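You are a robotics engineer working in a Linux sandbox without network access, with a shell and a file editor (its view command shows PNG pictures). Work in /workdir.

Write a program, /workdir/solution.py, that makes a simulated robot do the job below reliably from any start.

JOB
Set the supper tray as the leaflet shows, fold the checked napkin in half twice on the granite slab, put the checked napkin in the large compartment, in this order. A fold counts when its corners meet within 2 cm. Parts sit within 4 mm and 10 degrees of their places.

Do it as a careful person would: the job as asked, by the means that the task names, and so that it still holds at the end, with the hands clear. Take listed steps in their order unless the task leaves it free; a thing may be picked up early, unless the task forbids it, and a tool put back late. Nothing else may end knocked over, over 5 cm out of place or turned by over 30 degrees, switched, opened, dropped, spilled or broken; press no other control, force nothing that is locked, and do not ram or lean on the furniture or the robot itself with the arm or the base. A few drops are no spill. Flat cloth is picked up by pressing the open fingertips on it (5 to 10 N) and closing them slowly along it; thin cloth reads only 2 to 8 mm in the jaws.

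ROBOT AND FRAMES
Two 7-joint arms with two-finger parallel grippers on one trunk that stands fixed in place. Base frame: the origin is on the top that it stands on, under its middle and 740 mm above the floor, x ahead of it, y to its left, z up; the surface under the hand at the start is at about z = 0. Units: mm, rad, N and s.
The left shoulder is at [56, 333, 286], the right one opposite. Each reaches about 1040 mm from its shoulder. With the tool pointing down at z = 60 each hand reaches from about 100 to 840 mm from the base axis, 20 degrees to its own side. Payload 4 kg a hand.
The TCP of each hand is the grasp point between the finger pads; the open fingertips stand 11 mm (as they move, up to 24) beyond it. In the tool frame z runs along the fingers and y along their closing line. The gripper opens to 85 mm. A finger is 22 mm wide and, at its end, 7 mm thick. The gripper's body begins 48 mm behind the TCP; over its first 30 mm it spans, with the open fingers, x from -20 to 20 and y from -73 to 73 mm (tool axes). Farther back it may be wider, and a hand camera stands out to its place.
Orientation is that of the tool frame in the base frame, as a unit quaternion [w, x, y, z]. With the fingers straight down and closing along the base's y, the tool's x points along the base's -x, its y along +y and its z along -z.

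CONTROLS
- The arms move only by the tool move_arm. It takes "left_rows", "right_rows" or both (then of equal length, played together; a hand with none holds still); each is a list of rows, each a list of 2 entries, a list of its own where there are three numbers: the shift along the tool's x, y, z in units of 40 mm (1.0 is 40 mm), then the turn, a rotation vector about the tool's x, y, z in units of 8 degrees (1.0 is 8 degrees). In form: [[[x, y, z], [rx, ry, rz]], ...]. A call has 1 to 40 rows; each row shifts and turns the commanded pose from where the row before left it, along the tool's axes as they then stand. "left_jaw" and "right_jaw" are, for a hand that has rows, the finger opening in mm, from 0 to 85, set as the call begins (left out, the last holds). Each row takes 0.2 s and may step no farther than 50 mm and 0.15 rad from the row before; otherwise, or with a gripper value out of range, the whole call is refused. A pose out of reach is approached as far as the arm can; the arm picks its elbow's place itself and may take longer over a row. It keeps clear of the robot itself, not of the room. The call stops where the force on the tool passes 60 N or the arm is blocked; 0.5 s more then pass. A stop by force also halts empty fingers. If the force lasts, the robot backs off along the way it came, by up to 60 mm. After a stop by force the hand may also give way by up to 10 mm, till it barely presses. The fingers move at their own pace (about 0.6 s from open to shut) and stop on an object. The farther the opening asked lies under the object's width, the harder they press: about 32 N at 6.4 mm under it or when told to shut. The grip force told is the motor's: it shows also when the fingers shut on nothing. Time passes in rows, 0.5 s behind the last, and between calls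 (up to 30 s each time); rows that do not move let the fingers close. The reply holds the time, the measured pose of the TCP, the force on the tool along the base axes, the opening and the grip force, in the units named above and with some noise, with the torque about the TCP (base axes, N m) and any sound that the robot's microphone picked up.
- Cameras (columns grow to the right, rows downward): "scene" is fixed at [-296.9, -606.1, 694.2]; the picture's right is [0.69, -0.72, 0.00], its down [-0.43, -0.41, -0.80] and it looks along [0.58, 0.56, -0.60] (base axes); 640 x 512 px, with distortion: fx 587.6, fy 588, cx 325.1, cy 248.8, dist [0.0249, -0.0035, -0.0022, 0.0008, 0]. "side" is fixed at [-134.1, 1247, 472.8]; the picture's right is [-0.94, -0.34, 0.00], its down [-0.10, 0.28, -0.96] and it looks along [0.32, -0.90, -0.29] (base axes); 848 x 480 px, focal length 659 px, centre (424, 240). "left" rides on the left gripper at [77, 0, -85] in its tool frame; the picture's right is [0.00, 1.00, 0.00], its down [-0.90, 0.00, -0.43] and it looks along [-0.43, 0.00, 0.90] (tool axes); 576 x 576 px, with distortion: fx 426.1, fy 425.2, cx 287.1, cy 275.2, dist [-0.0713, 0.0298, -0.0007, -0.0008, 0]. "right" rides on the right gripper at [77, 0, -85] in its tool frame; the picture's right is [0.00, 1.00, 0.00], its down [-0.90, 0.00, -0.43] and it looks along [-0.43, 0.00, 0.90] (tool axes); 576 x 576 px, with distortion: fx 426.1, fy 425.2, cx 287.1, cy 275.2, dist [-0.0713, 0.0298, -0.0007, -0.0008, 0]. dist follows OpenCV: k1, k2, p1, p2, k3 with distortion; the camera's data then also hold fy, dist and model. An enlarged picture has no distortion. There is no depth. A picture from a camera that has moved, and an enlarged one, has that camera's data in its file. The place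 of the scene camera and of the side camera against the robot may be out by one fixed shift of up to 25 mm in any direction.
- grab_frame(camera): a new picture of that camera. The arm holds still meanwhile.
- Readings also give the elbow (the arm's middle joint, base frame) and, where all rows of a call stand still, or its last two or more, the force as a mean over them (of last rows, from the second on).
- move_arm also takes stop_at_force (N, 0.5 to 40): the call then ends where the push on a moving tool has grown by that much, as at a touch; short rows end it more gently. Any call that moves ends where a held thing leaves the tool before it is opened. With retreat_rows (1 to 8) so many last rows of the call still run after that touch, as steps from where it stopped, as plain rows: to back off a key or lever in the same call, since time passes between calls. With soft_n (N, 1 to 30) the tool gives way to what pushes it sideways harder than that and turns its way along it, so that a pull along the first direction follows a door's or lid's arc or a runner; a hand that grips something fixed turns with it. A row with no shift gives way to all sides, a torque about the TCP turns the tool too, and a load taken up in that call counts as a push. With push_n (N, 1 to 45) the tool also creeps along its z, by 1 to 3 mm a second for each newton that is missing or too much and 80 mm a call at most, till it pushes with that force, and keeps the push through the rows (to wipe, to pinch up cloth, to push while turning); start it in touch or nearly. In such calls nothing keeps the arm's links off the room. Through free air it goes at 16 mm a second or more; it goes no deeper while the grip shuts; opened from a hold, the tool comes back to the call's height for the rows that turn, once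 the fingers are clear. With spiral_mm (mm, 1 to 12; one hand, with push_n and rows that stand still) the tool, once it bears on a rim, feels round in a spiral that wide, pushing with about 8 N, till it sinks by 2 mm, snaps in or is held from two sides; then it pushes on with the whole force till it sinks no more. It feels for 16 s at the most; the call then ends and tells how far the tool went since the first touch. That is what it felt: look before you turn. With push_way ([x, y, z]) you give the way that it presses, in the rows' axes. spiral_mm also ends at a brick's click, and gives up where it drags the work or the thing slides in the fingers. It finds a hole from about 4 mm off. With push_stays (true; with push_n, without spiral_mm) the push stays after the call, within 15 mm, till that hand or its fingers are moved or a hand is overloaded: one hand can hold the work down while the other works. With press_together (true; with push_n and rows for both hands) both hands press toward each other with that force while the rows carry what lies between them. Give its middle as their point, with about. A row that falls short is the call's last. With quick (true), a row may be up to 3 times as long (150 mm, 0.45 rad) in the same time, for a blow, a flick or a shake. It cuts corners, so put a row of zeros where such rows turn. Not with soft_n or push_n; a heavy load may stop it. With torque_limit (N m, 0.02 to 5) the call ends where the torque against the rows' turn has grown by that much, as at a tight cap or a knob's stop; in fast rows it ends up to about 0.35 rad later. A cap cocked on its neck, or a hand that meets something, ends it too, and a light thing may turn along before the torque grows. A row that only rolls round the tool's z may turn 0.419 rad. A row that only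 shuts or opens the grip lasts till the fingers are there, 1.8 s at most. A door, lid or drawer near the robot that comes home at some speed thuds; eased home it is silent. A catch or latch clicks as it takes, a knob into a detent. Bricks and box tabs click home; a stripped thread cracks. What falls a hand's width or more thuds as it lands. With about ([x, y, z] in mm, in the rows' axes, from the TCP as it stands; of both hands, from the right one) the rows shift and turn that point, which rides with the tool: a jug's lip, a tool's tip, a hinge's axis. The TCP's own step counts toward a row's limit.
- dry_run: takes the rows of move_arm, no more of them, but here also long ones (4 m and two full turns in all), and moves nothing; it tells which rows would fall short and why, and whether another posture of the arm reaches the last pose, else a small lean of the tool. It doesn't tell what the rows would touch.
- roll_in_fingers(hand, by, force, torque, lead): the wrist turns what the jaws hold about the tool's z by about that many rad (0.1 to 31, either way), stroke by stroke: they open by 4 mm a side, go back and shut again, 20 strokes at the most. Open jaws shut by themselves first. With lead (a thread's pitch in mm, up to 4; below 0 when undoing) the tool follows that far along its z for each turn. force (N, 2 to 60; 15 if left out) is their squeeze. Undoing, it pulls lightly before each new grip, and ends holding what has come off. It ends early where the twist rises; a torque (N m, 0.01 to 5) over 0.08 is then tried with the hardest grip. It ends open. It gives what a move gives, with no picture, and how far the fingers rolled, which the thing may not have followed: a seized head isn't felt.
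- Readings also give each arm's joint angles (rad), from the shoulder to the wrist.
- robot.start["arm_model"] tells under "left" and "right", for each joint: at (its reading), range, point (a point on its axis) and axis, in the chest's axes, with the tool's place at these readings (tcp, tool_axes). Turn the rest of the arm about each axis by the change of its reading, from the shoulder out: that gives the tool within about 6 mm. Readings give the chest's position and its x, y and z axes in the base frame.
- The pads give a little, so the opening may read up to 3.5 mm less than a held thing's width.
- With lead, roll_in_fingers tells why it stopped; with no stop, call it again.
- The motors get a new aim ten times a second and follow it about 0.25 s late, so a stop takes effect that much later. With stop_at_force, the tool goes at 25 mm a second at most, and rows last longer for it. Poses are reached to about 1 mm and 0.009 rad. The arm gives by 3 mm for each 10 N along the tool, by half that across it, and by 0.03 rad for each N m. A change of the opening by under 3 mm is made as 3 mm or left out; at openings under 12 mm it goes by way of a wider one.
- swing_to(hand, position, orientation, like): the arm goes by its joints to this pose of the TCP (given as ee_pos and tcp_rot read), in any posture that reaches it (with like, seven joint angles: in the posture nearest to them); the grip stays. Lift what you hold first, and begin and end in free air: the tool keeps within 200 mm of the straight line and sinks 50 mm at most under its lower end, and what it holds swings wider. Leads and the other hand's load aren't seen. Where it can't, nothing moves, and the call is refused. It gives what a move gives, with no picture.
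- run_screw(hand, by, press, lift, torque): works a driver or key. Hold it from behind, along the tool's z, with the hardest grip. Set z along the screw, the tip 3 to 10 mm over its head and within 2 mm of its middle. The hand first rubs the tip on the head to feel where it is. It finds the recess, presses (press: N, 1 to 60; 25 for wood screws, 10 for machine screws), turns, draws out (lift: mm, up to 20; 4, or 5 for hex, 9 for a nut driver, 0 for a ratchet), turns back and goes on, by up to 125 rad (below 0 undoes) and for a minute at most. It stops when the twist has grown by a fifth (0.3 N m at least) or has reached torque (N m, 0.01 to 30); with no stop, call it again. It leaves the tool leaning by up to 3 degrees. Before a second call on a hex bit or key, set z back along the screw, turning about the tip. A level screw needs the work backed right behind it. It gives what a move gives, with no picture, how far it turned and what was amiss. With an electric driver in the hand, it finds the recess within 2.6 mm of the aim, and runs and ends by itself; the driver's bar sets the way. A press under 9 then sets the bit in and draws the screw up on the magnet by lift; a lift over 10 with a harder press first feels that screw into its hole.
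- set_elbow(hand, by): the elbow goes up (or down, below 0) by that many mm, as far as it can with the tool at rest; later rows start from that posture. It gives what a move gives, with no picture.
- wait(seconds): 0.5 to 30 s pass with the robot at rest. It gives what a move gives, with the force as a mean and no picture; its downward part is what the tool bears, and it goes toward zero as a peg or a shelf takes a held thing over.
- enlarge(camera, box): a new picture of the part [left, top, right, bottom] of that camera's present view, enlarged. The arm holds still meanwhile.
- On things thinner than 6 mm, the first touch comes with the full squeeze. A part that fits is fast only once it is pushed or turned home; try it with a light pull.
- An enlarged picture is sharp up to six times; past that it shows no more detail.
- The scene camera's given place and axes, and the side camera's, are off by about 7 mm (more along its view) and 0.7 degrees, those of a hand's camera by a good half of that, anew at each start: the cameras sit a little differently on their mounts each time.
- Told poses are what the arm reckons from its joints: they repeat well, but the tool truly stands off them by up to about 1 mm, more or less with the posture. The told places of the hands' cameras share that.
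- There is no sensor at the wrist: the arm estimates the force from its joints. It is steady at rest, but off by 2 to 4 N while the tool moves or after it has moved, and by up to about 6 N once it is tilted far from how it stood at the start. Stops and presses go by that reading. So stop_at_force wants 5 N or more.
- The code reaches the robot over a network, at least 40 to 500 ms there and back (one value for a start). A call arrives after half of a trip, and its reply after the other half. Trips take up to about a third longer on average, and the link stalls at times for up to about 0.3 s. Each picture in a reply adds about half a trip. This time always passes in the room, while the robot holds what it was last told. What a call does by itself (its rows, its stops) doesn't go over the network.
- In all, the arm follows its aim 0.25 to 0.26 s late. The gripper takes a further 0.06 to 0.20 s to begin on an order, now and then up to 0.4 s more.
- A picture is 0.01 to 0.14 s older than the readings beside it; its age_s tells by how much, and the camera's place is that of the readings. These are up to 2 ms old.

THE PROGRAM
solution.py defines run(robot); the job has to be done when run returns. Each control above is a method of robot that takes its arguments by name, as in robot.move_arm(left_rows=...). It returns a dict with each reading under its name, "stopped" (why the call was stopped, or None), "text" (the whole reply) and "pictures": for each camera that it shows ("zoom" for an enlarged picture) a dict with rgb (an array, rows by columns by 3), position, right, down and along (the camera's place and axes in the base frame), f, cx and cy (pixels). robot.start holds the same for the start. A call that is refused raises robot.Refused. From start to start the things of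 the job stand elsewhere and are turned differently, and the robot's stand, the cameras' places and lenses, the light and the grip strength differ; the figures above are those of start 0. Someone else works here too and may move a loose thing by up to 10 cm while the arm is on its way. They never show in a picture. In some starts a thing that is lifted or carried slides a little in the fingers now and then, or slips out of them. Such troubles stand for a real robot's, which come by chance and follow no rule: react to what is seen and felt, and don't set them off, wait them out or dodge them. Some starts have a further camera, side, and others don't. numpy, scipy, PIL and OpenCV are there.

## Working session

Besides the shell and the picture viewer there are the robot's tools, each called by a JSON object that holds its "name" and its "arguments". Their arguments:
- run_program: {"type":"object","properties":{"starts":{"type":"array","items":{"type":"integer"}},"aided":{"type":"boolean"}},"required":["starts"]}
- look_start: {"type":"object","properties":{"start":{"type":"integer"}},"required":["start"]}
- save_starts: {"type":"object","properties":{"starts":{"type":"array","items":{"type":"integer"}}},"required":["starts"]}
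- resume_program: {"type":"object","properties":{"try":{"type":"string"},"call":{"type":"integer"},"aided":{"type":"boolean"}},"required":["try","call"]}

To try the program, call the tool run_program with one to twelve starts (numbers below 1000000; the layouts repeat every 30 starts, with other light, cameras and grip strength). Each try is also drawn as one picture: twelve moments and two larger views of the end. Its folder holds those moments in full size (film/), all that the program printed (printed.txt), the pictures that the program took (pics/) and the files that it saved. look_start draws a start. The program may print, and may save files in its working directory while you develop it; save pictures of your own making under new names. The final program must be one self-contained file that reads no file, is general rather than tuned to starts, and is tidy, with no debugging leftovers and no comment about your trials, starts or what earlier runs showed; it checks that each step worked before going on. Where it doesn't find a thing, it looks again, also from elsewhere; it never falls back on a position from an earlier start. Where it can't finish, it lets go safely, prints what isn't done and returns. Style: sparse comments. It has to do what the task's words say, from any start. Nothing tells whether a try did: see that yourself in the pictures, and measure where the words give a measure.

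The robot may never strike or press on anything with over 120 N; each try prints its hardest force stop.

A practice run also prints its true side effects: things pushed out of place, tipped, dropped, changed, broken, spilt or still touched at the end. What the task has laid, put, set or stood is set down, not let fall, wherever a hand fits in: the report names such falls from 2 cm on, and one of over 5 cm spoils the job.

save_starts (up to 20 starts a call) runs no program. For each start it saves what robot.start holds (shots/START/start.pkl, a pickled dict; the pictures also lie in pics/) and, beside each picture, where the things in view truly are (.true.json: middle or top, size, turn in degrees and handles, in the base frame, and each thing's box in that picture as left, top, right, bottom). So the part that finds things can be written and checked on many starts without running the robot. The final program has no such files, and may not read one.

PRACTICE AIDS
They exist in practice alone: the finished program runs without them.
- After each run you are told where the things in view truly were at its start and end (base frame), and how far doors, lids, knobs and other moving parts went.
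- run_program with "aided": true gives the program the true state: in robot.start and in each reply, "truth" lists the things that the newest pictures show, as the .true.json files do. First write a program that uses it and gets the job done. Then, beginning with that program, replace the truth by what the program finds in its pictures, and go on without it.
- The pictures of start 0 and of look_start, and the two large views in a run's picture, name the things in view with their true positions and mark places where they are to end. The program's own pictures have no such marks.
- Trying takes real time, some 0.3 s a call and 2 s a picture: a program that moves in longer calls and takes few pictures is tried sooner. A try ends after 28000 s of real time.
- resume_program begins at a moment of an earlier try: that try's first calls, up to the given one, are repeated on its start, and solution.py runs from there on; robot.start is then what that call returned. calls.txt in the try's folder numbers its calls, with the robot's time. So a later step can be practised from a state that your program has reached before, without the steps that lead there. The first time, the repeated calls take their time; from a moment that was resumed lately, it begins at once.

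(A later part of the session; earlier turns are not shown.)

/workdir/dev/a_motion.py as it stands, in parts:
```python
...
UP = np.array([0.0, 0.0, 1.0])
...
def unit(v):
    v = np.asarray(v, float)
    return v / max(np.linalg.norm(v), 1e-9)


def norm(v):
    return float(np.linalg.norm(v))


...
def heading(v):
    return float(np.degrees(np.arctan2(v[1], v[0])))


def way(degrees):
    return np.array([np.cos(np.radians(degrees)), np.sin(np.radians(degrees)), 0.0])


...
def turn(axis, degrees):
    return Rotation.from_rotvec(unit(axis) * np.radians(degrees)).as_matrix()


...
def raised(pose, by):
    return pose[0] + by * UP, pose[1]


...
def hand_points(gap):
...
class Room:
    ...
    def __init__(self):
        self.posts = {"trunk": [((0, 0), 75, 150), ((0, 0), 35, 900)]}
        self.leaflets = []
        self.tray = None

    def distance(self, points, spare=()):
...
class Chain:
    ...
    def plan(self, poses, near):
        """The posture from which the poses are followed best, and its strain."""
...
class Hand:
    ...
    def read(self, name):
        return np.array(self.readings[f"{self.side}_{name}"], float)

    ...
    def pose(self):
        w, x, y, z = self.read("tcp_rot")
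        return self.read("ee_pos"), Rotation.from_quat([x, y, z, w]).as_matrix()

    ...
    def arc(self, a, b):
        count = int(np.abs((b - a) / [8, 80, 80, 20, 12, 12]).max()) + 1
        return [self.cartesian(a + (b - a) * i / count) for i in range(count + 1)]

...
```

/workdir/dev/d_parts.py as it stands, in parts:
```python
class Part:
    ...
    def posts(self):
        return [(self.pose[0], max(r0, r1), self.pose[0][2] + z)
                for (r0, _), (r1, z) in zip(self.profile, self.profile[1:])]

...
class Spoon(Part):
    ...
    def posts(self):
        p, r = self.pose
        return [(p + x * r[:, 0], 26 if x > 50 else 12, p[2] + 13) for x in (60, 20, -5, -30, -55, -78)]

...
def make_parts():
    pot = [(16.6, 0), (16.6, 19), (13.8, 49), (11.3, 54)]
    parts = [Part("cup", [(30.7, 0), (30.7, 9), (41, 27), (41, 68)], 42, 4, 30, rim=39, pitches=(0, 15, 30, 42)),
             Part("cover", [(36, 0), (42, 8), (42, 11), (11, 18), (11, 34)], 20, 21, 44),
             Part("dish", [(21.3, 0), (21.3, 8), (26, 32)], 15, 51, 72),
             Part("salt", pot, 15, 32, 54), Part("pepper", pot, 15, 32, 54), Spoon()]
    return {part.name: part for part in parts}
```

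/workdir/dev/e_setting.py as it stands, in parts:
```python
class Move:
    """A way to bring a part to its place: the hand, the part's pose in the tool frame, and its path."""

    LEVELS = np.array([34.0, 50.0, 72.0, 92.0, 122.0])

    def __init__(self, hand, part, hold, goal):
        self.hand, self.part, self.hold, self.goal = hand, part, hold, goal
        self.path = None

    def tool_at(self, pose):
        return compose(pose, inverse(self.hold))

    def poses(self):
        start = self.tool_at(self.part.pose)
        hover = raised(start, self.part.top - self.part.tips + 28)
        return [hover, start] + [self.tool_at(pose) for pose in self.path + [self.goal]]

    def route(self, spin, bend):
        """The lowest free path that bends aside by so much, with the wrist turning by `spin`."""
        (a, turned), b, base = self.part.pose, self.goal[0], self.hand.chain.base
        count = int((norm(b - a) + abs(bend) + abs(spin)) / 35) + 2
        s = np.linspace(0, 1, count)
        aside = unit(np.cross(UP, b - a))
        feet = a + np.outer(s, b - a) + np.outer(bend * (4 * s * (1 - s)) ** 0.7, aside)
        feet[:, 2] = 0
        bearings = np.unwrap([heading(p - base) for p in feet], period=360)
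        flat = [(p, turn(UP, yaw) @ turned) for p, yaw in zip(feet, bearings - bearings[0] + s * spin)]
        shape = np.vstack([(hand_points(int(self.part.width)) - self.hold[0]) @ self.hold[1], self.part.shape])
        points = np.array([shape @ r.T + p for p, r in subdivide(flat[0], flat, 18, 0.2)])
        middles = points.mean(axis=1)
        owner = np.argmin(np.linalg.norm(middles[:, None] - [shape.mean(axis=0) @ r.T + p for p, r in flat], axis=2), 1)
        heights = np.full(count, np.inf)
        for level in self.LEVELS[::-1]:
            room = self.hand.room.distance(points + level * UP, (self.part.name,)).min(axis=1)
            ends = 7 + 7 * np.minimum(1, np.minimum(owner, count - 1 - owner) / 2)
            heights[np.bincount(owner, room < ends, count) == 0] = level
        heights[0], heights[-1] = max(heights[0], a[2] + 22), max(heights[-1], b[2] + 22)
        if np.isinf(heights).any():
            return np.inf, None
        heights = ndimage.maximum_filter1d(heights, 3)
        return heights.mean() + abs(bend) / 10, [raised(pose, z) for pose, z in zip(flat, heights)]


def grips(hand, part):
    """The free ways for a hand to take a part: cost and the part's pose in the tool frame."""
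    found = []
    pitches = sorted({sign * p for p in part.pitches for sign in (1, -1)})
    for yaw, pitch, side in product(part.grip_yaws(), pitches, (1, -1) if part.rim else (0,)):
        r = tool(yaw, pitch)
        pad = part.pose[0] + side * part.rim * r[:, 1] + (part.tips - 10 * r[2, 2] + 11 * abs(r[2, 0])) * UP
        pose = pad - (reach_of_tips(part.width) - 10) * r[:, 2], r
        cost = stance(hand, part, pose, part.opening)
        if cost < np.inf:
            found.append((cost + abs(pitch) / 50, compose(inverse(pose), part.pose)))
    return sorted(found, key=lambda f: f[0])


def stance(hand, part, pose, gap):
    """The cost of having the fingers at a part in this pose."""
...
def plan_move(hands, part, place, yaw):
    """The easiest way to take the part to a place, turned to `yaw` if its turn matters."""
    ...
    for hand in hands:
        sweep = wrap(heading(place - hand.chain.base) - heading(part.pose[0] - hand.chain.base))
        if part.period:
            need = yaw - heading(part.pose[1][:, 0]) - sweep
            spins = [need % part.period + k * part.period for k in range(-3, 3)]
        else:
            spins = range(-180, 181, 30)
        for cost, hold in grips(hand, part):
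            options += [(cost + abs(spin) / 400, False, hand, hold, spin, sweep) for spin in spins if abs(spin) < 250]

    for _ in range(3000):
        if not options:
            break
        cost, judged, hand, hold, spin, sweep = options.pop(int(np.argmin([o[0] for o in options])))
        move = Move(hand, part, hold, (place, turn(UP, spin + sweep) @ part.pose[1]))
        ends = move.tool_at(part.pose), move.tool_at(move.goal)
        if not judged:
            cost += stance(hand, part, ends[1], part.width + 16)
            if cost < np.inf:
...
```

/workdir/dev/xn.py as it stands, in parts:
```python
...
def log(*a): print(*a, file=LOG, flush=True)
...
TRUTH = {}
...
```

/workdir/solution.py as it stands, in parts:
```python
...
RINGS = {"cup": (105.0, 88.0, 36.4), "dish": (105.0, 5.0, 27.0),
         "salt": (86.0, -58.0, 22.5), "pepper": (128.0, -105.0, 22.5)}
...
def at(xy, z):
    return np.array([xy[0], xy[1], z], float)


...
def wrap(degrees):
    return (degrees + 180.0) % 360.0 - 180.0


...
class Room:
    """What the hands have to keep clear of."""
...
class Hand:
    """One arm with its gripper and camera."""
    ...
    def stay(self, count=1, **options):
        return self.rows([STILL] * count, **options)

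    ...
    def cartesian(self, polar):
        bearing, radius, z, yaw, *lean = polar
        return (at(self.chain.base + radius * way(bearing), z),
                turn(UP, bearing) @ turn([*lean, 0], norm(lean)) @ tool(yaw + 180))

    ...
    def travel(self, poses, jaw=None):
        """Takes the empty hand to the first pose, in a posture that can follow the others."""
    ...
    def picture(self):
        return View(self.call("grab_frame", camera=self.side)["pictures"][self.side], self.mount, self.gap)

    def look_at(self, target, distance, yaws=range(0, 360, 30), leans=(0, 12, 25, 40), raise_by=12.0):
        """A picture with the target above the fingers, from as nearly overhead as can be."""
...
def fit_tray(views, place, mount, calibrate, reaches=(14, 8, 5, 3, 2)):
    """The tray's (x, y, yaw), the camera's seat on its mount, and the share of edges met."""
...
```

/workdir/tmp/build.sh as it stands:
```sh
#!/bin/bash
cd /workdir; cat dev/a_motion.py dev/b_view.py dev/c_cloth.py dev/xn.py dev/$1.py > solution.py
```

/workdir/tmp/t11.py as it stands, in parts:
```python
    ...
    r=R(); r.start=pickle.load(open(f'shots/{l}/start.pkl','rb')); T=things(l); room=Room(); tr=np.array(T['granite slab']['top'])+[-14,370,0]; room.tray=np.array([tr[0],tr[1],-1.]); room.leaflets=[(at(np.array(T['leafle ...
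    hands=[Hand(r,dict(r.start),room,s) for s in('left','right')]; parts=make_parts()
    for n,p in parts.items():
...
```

View /workdir/tmp/m1.png

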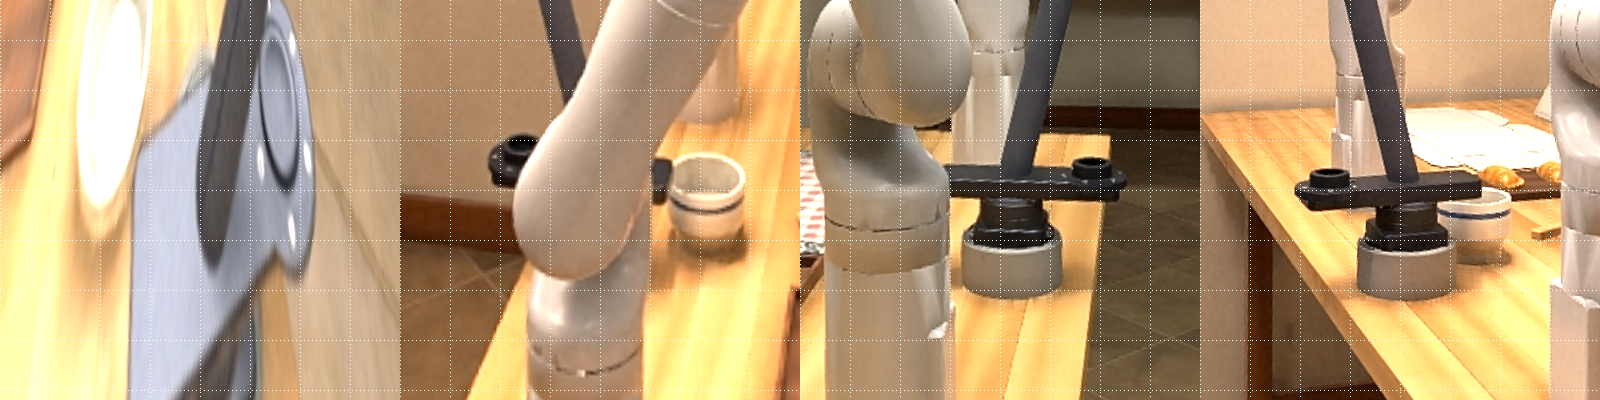

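```bash
cd /workdir; python3 - <<'E'
s=open('dev/a_motion.py').read()
s=s.replace('''{"trunk": [((0, 0), 75, 150), ((0, 0), 35, 900)]}''','''{"trunk": [((0, 0), 52, 115), ((48, 11), 26, 115), ((48, -11), 26, 115), ((-50, 0), 70, 900)]}''')
open('dev/a_motion.py','w').write(s)
s=open('dev/e_setting.py').read()
a=s.index('    def route('); b=s.index('def grips')
s=s[:a]+'''    def route(self, spin, via):
        """The lowest free path by way of a point, with the wrist turning by `spin`, and its cost."""
        (a, turned), b, room = self.part.pose, self.goal[0], self.hand.room
        legs = np.cumsum([0, norm((via - a)[:2]), norm((b - via)[:2])]) + [0, 1, 2]
        run = np.linspace(0, legs[2], int((legs[2] + abs(spin)) / 20) + 2)
        feet = np.stack([np.interp(run, legs, [a[i], via[i], b[i]]) for i in (0, 1)] + [0 * run], axis=1)
        bearings = np.unwrap([heading(p - self.hand.chain.base) for p in feet], period=360)
        flat = [(p, turn(UP, yaw) @ turned) for p, yaw in zip(feet, bearings - bearings[0] + spin * run / legs[2])]
        shape = np.vstack([(hand_points(int(self.part.width)) - self.hold[0]) @ self.hold[1], self.part.shape])
        points = np.array([shape @ r.T + p for p, r in flat])
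        clear = np.array([room.distance(points + z * UP, (self.part.name,)).min(axis=1) for z in self.LEVELS])
        first, last = np.searchsorted(self.LEVELS, [a[2] + 22, b[2] + 22])
        need = np.minimum.reduce([max(clear[first, 0] - 2, 1) + run / 6, max(clear[last, -1] - 2, 1) + run[::-1] / 6,
                                  np.full(len(run), 13)])
        free = clear >= need
        free[:first, 0] = free[:last, -1] = False
        if not free.any(axis=0).all():
            return np.inf, None
        heights = ndimage.maximum_filter1d(self.LEVELS[np.argmax(free, axis=0)], 3)
        return (heights - 22).mean() * legs[2], [raised(pose, z) for pose, z in zip(flat, heights)]

    def find_path(self, spin):
        a, b = self.part.pose[0], self.goal[0]
        vias = [(a + b) / 2 + k * unit(np.cross(UP, b - a)) for k in (0, 70, -70, 150, -150)]
        vias += [b + 130 * way(k) for k in (120, 160, 200)] + [a + 90 * way(k) for k in (0, 180, 270)]
        routes = sorted((self.route(spin, via) for via in vias), key=lambda route: route[0])
        for _, self.path in routes[:4]:
            if self.path and self.hand.chain.plan(self.poses(), self.hand.joints)[1] < 0.9:
                return True
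        return False


'''+s[b:]
s=s.replace("[34.0, 50.0, 72.0, 92.0, 122.0]","[34.0, 50.0, 76.0, 92.0, 120.0, 170.0]")
a=s.index('    for _ in range(3000)')
s=s[:a]+'''    tried = []
    while options and len(tried) < 25:
        cost, judged, hand, hold, spin, sweep = options.pop(int(np.argmin([o[0] for o in options])))
        move = Move(hand, part, hold, (place, turn(UP, spin + sweep) @ part.pose[1]))
        ends = move.tool_at(part.pose), move.tool_at(move.goal)
        if not judged:
            cost += stance(hand, part, ends[1], part.width + 16)
            if cost < np.inf:
                options.append((cost, True, hand, hold, spin, sweep))
            continue
        a, b = map(hand.polar, ends)
        b[3] = a[3] + spin
        if hand.chain.plan(hand.arc(a, b), hand.joints)[1] < 0.95:
            if move.find_path(spin):
                return move
            tried.append(move)
    return None
'''
s=s.replace("options += [(cost + abs(spin) / 400, False, hand, hold, spin, sweep) for spin in spins if abs(spin) < 250]","cost += 0.4 * (hand is not hands[0])\n            options += [(cost + abs(spin) / 400, False, hand, hold, spin, sweep) for spin in spins if abs(spin) < 250]")
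open('dev/e_setting.py','w').write(s)
s=open('tmp/t11.py').read()
s=s.replace("parts=make_parts()","parts=make_parts(); hands.sort(key=lambda h:norm(h.chain.base-tr-[0,100,0]))")
open('tmp/t11.py','w').write(s)
E
(timeout 400 python3 tmp/t11.py $(seq 0 14) > tmp/r1.txt 2>&1 &  timeout 400 python3 tmp/t11.py $(seq 15 29) > tmp/r2.txt 2>&1; wait); cat tmp/r1.txt tmp/r2.txt | sed -E 's/ [01]s//g; s/cover|dish|salt|pepper|spoon|cup//g'
```

```text
0  l p15 h38/50 |  l p0 h72/92 |  l p15 h67/120 |  l p0 h36/50 |  l p0 h60/120 |  l p30 h34/34
1  r p30 h34/34 |  r p15 h65/92 |  r p15 h56/76 |  r p0 h48/76 |  r p0 h50/76 |  r p0 h34/34
2  l p15 h34/34 |  l p0 h77/92 |  l p15 h60/92 |  l p0 h36/50 |  l p0 h64/120 |  l p30 h34/34
3  r p0 h34/34 |  r p0 h57/92 |  r p15 h34/34 |  r p0 h36/50 2s |  r p0 h50/76 |  r p15 h34/34
4  r p0 h34/34 |  r p0 h72/92 |  r p-15 h62/76 |  r p0 h39/50 |  r p0 h51/92 |  r p15 h34/34
5  r p0 h34/34 |  r p0 h57/92 |  r p15 h60/76 |  r p0 h37/50 |  r p0 h50/76 |  r p15 h34/34
6  r p42 h34/34 |  r p15 h52/92 |  r p0 h40/50 |  r p0 h46/76 |  r p0 h48/76 |  r p15 h34/34
7  l p30 h34/34 |  l p0 h63/92 |  l p15 h65/120 |  l p0 h34/34 |  l p0 h53/92 |  l p0 h34/34
8  l p30 h34/34 |  l p0 h72/92 |  l p15 h72/120 |  l p0 h36/50 |  l p0 h60/120 |  l p0 h34/34
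9  r p30 h34/34 |  r p0 h72/92 |  r p15 h47/76 |  r p0 h56/120 |  r p0 h49/76 |  r p15 h34/34
10  l p15 h34/34 |  l p30 h53/92 |  l p15 h34/34 |  l p0 h53/92 |  l p0 h54/76 |  l p0 h44/120
11  l p15 h34/34 |  l p15 h74/92 |  l p15 h52/76 |  l p0 h45/76 |  l p0 h51/76 |  l p40 h34/34
12  r p0 h34/34 |  r p0 h58/92 |  r p15 h65/92 |  r p0 h64/120 |  r p0 h52/76 |  r p15 h34/34
13  l p15 h34/34 |  l p0 h72/92 |  l p15 h63/92 |  l p0 h39/76 |  l p0 h51/76 |  l p0 h34/34
14  r p30 h34/34 |  r p15 h60/92 |  r p15 h63/92 |  r p0 h51/92 |  r p0 h47/76 |  r p0 h53/120
15  l p30 h34/34 |  l p0 h79/92 |  l p15 h47/76 |  l p0 h40/76 |  l p0 h54/92 |  l p15 h34/34
16  r p30 h34/34 |  r p0 h60/92 |  r p15 h61/92 |  r p0 h46/76 |  r p0 h48/76 |  r p0 h34/34
17  l p15 h34/34 |  l p0 h68/92 |  l p0 h62/76 |  l p0 h50/76 |  l p0 h47/76 |  l p0 h34/34
18  r p-15 h34/34 |  l p0 h63/92 |  l p15 h59/92 |  l p0 h39/50 |  l p0 h56/92 |  l p30 h34/34
19  l p15 h34/34 |  l p0 h79/92 |  l p15 h63/92 |  l p0 h42/76 |  l p0 h48/76 |  l p30 h34/34
20  l p42 h34/34 |  l p0 h65/92 |  l p15 h55/76 |  l p0 h45/76 |  l p0 h57/120 |  l p15 h34/34
21  r p0 h34/34 |  l p15 h63/92 |  l p15 h59/92 |  l p0 h37/50 |  l p0 h62/120 |  l p15 h34/34
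22  r p0 h34/34 |  r p0 h57/92 |  r p15 h69/120 |  r p0 h36/50 |  r p0 h63/120 |  r p15 h34/34
23  r p0 h34/34 |  r p0 h65/92 |  r p15 h55/76 |  r p0 h50/76 |  r p0 h46/76 |  r p15 h34/34
24  l p30 h34/34 |  l p0 h79/92 |  l p15 h60/92 |  l p0 h53/120 |  l p0 h47/76 |  l p15 h34/34
25  l p30 h34/34 |  l p0 h68/92 |  l p15 h68/92 |  l p0 h36/50 |  l p0 h58/120 |  l p15 h34/34
26  r p0 h34/34 |  r p0 h79/92 |  r p15 h63/92 |  r p0 h36/50 |  r p0 h51/92 |  r p15 h34/34
27  r p0 h34/34 |  r p0 h57/92 |  r p15 h62/92 |  r p0 h48/76 |  r p0 h47/76 |  r p15 h34/34
28  r p30 h34/34 |  r p15 h63/92 |  r p0 h58/92 |  r p0 h37/50 |  r p0 h65/120 |  r p0 h34/34
29  r p0 h34/34 |  r p0 h68/92 |  r p15 h62/92 |  r p0 h37/50 |  r p0 h54/76 |  r p15 h34/34
```

```bash
cd /workdir; sed -i 's/return (heights - 22).mean() \* legs\[2\]/return (heights - 29).mean() * legs[2]/' dev/e_setting.py
cat > dev/xp.py <<'E'
NAMES = dict(cup='soup cup', cover='soup cup cover', dish='relish dish', salt='salt pot', pepper='pepper pot', spoon='beech soup spoon')
COUNT = [0]; LAST = {}; HELD = [None]
_logged2 = Hand.call
def tpose(n):
    t = TRUTH[NAMES[n]]; return at(t['centre'], t['foot_top_z'][0]), turn(UP, t['yaw'] + 90)
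def _watch(self, control, **k):
    r = _logged2(self, control, **k); COUNT[0] += 1
    if r.get('stopped'): log('LOC stopped', r['stopped'])
    for n, t in TRUTH.items():
        if 'centre' not in t or n == 'empanada': continue
        s = np.array([*t['centre'], t.get('yaw', 0), t.get('tilt', 0)], float)
        if HELD[0] and n == NAMES[HELD[0][1]]:
            p, R = HELD[0][0].pose; log('   held', (R.T @ (s[:3] - p)), 'tilt', s[4], 'yaw', round(wrap(s[3] - heading(R[:, 1]))), 'z', s[2])
        elif n in LAST and (norm((s - LAST[n])[:3]) > 2.5 or s[4] - LAST[n][4] > 3): log('LOC moved', n, LAST[n], s, 'call', COUNT[0], control, self.pose[0])
        LAST[n] = s
    return r
Hand.call = _watch
_picture = Hand.picture; TAG = ['']
def _tagged(self):
    v = _picture(self)
    with open('views.pkl', 'ab') as f: pickle.dump(dict(tag=TAG[0], call=COUNT[0], side=self.side, pose=self.pose, gap=self.gap, mount=self.mount, truth=dict(TRUTH), tray=self.room.tray), f)
    return v
Hand.picture = _tagged
E
cat > dev/x21.py <<'E'
def park(H): H.travel([H.cartesian([105 if H.side == 'left' else -105, 400, 350, 0, 0, 0])])
def run(robot):
    for x in robot.start['truth']: TRUTH[x['name']] = x
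    room = Room(); rd = dict(robot.start); hands = [Hand(robot, rd, room, s) for s in ('left', 'right')]
    room.posts['unknown'] = [((400, 0), 2000, 280)]
    for H in hands:
        sg = 1 if H.side == 'left' else -1
        if sg > 0: park(hands[1])
        for b in (-55, 0, 55)[::sg][::sg] if sg > 0 else (-55, 0, 55):
            TAG[0] = 'survey'; H.look_at(at(H.chain.base + 370*way(b), 0), 620, [b])
        if sg > 0: park(H)
    del room.posts['unknown']
    tray = np.array(TRUTH['supper tray']['centre']); room.tray = np.array([tray[0], tray[1], -1.0]); room.leaflets = [(at(np.array(TRUTH['leaflet']['centre']) - [96, -2, 0], 0), -1.0, 212)]
    parts = make_parts()
    for n, p in parts.items(): p.pose = tpose(n); room.posts[n] = p.posts()
    hands.sort(key=lambda h: norm((h.chain.base - tray - [0, 100, 0])[:2])); active = [H]; calibrated = set()
    def use(H):
        if active[0] is not H: park(active[0]); active[0] = H
        if H not in calibrated:
            TAG[0] = 'calibrate'; b = heading(H.chain.base - tray)
            views = [H.look_at(at(tray, 12), 440, [b + o + d for d in (0, -20, 20, -40, 40)], raise_by=6) for o in (-80, 0, 80)]
            room.tray, H.mount, q = fit_tray(views, room.tray, H.mount, True); calibrated.add(H); log('LOC calibrated', room.tray, round(q, 2))
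    use(hands[0])
    for n, part in parts.items():
        xy = (-61, -107) if n == 'spoon' else RINGS['cup' if n == 'cover' else n][:2]
        if n in ('salt', 'pepper'): part.period = 120
        for attempt in range(4):
            goal = at(room.tray, 0) + turn(UP, room.tray[2]) @ at(xy, 66 if n == 'cover' else 6)
            part.pose = tpose(n); room.posts[n] = part.posts()
            if TRUTH[NAMES[n]]['tilt'] > 20: log('LOC lying', n); TAG[0] = 'lying ' + n; active[0].look_at(part.pose[0], 250); break
            if norm(part.pose[0] - goal) < 4: break
            M = plan_move(hands, part, goal, room.tray[2])
            if M is None: log('LOC no plan', n); break
            H = M.hand; use(H); W = M.poses()
            TAG[0] = 'near ' + n; H.look_at(part.pose[0], 300)
            H.travel(W, jaw=part.opening); TAG[0] = 'hover ' + n; H.picture()
            if norm(tpose(n)[0] - part.pose[0]) > 4: continue
            stop = H.move(W[1:2], step=5, stop_at_force=8)
            if stop or norm(tpose(n)[0] - part.pose[0]) > 4: H.move(W[:1]); continue
            H.stay(1, jaw=0); HELD[0] = (H, n); log('LOC gripped', n, H.gap, H.read('grasp_force'))
            stop = H.move(W[2:3], step=20); TAG[0] = 'lifted ' + n; H.picture()
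            for i in range(3, len(W) - 1, 6):
                stop = stop or H.move(W[i:min(i + 6, len(W) - 1)], step=25)
            TAG[0] = 'over ' + n; H.picture()
            if not stop:
                H.move([raised(W[-1], 14)], step=10, settle=1)
                stop = H.move([raised(W[-1], -5)], step=2, stop_at_force=6); log('LOC down', n, H.pose[0] - W[-1][0], H.read('ft_force'))
            HELD[0] = None; H.stay(1, jaw=part.width + 16); H.move([raised(H.pose, part.top - part.tips + 28)], step=20, jaw=part.width + 16)
            TAG[0] = 'after ' + n; H.stay(1, jaw=part.opening); H.picture(); log('LOC placed', n, tpose(n)[0] - goal, TRUTH[NAMES[n]]['tilt'], TRUTH[NAMES[n]]['yaw'])
        part.pose = tpose(n); room.posts[n] = part.posts()
    TAG[0] = 'end'; H.look_at(at(tray, 12), 440)
E
cat > tmp/build2.sh <<'E'
#!/bin/bash
cd /workdir; cat dev/[a-h]_*.py dev/xn.py dev/xp.py dev/$1.py > solution.py
E
bash tmp/build2.sh x21; python3 -c "import ast;ast.parse(open('/workdir/solution.py').read())"
```

```text
(no output)
```

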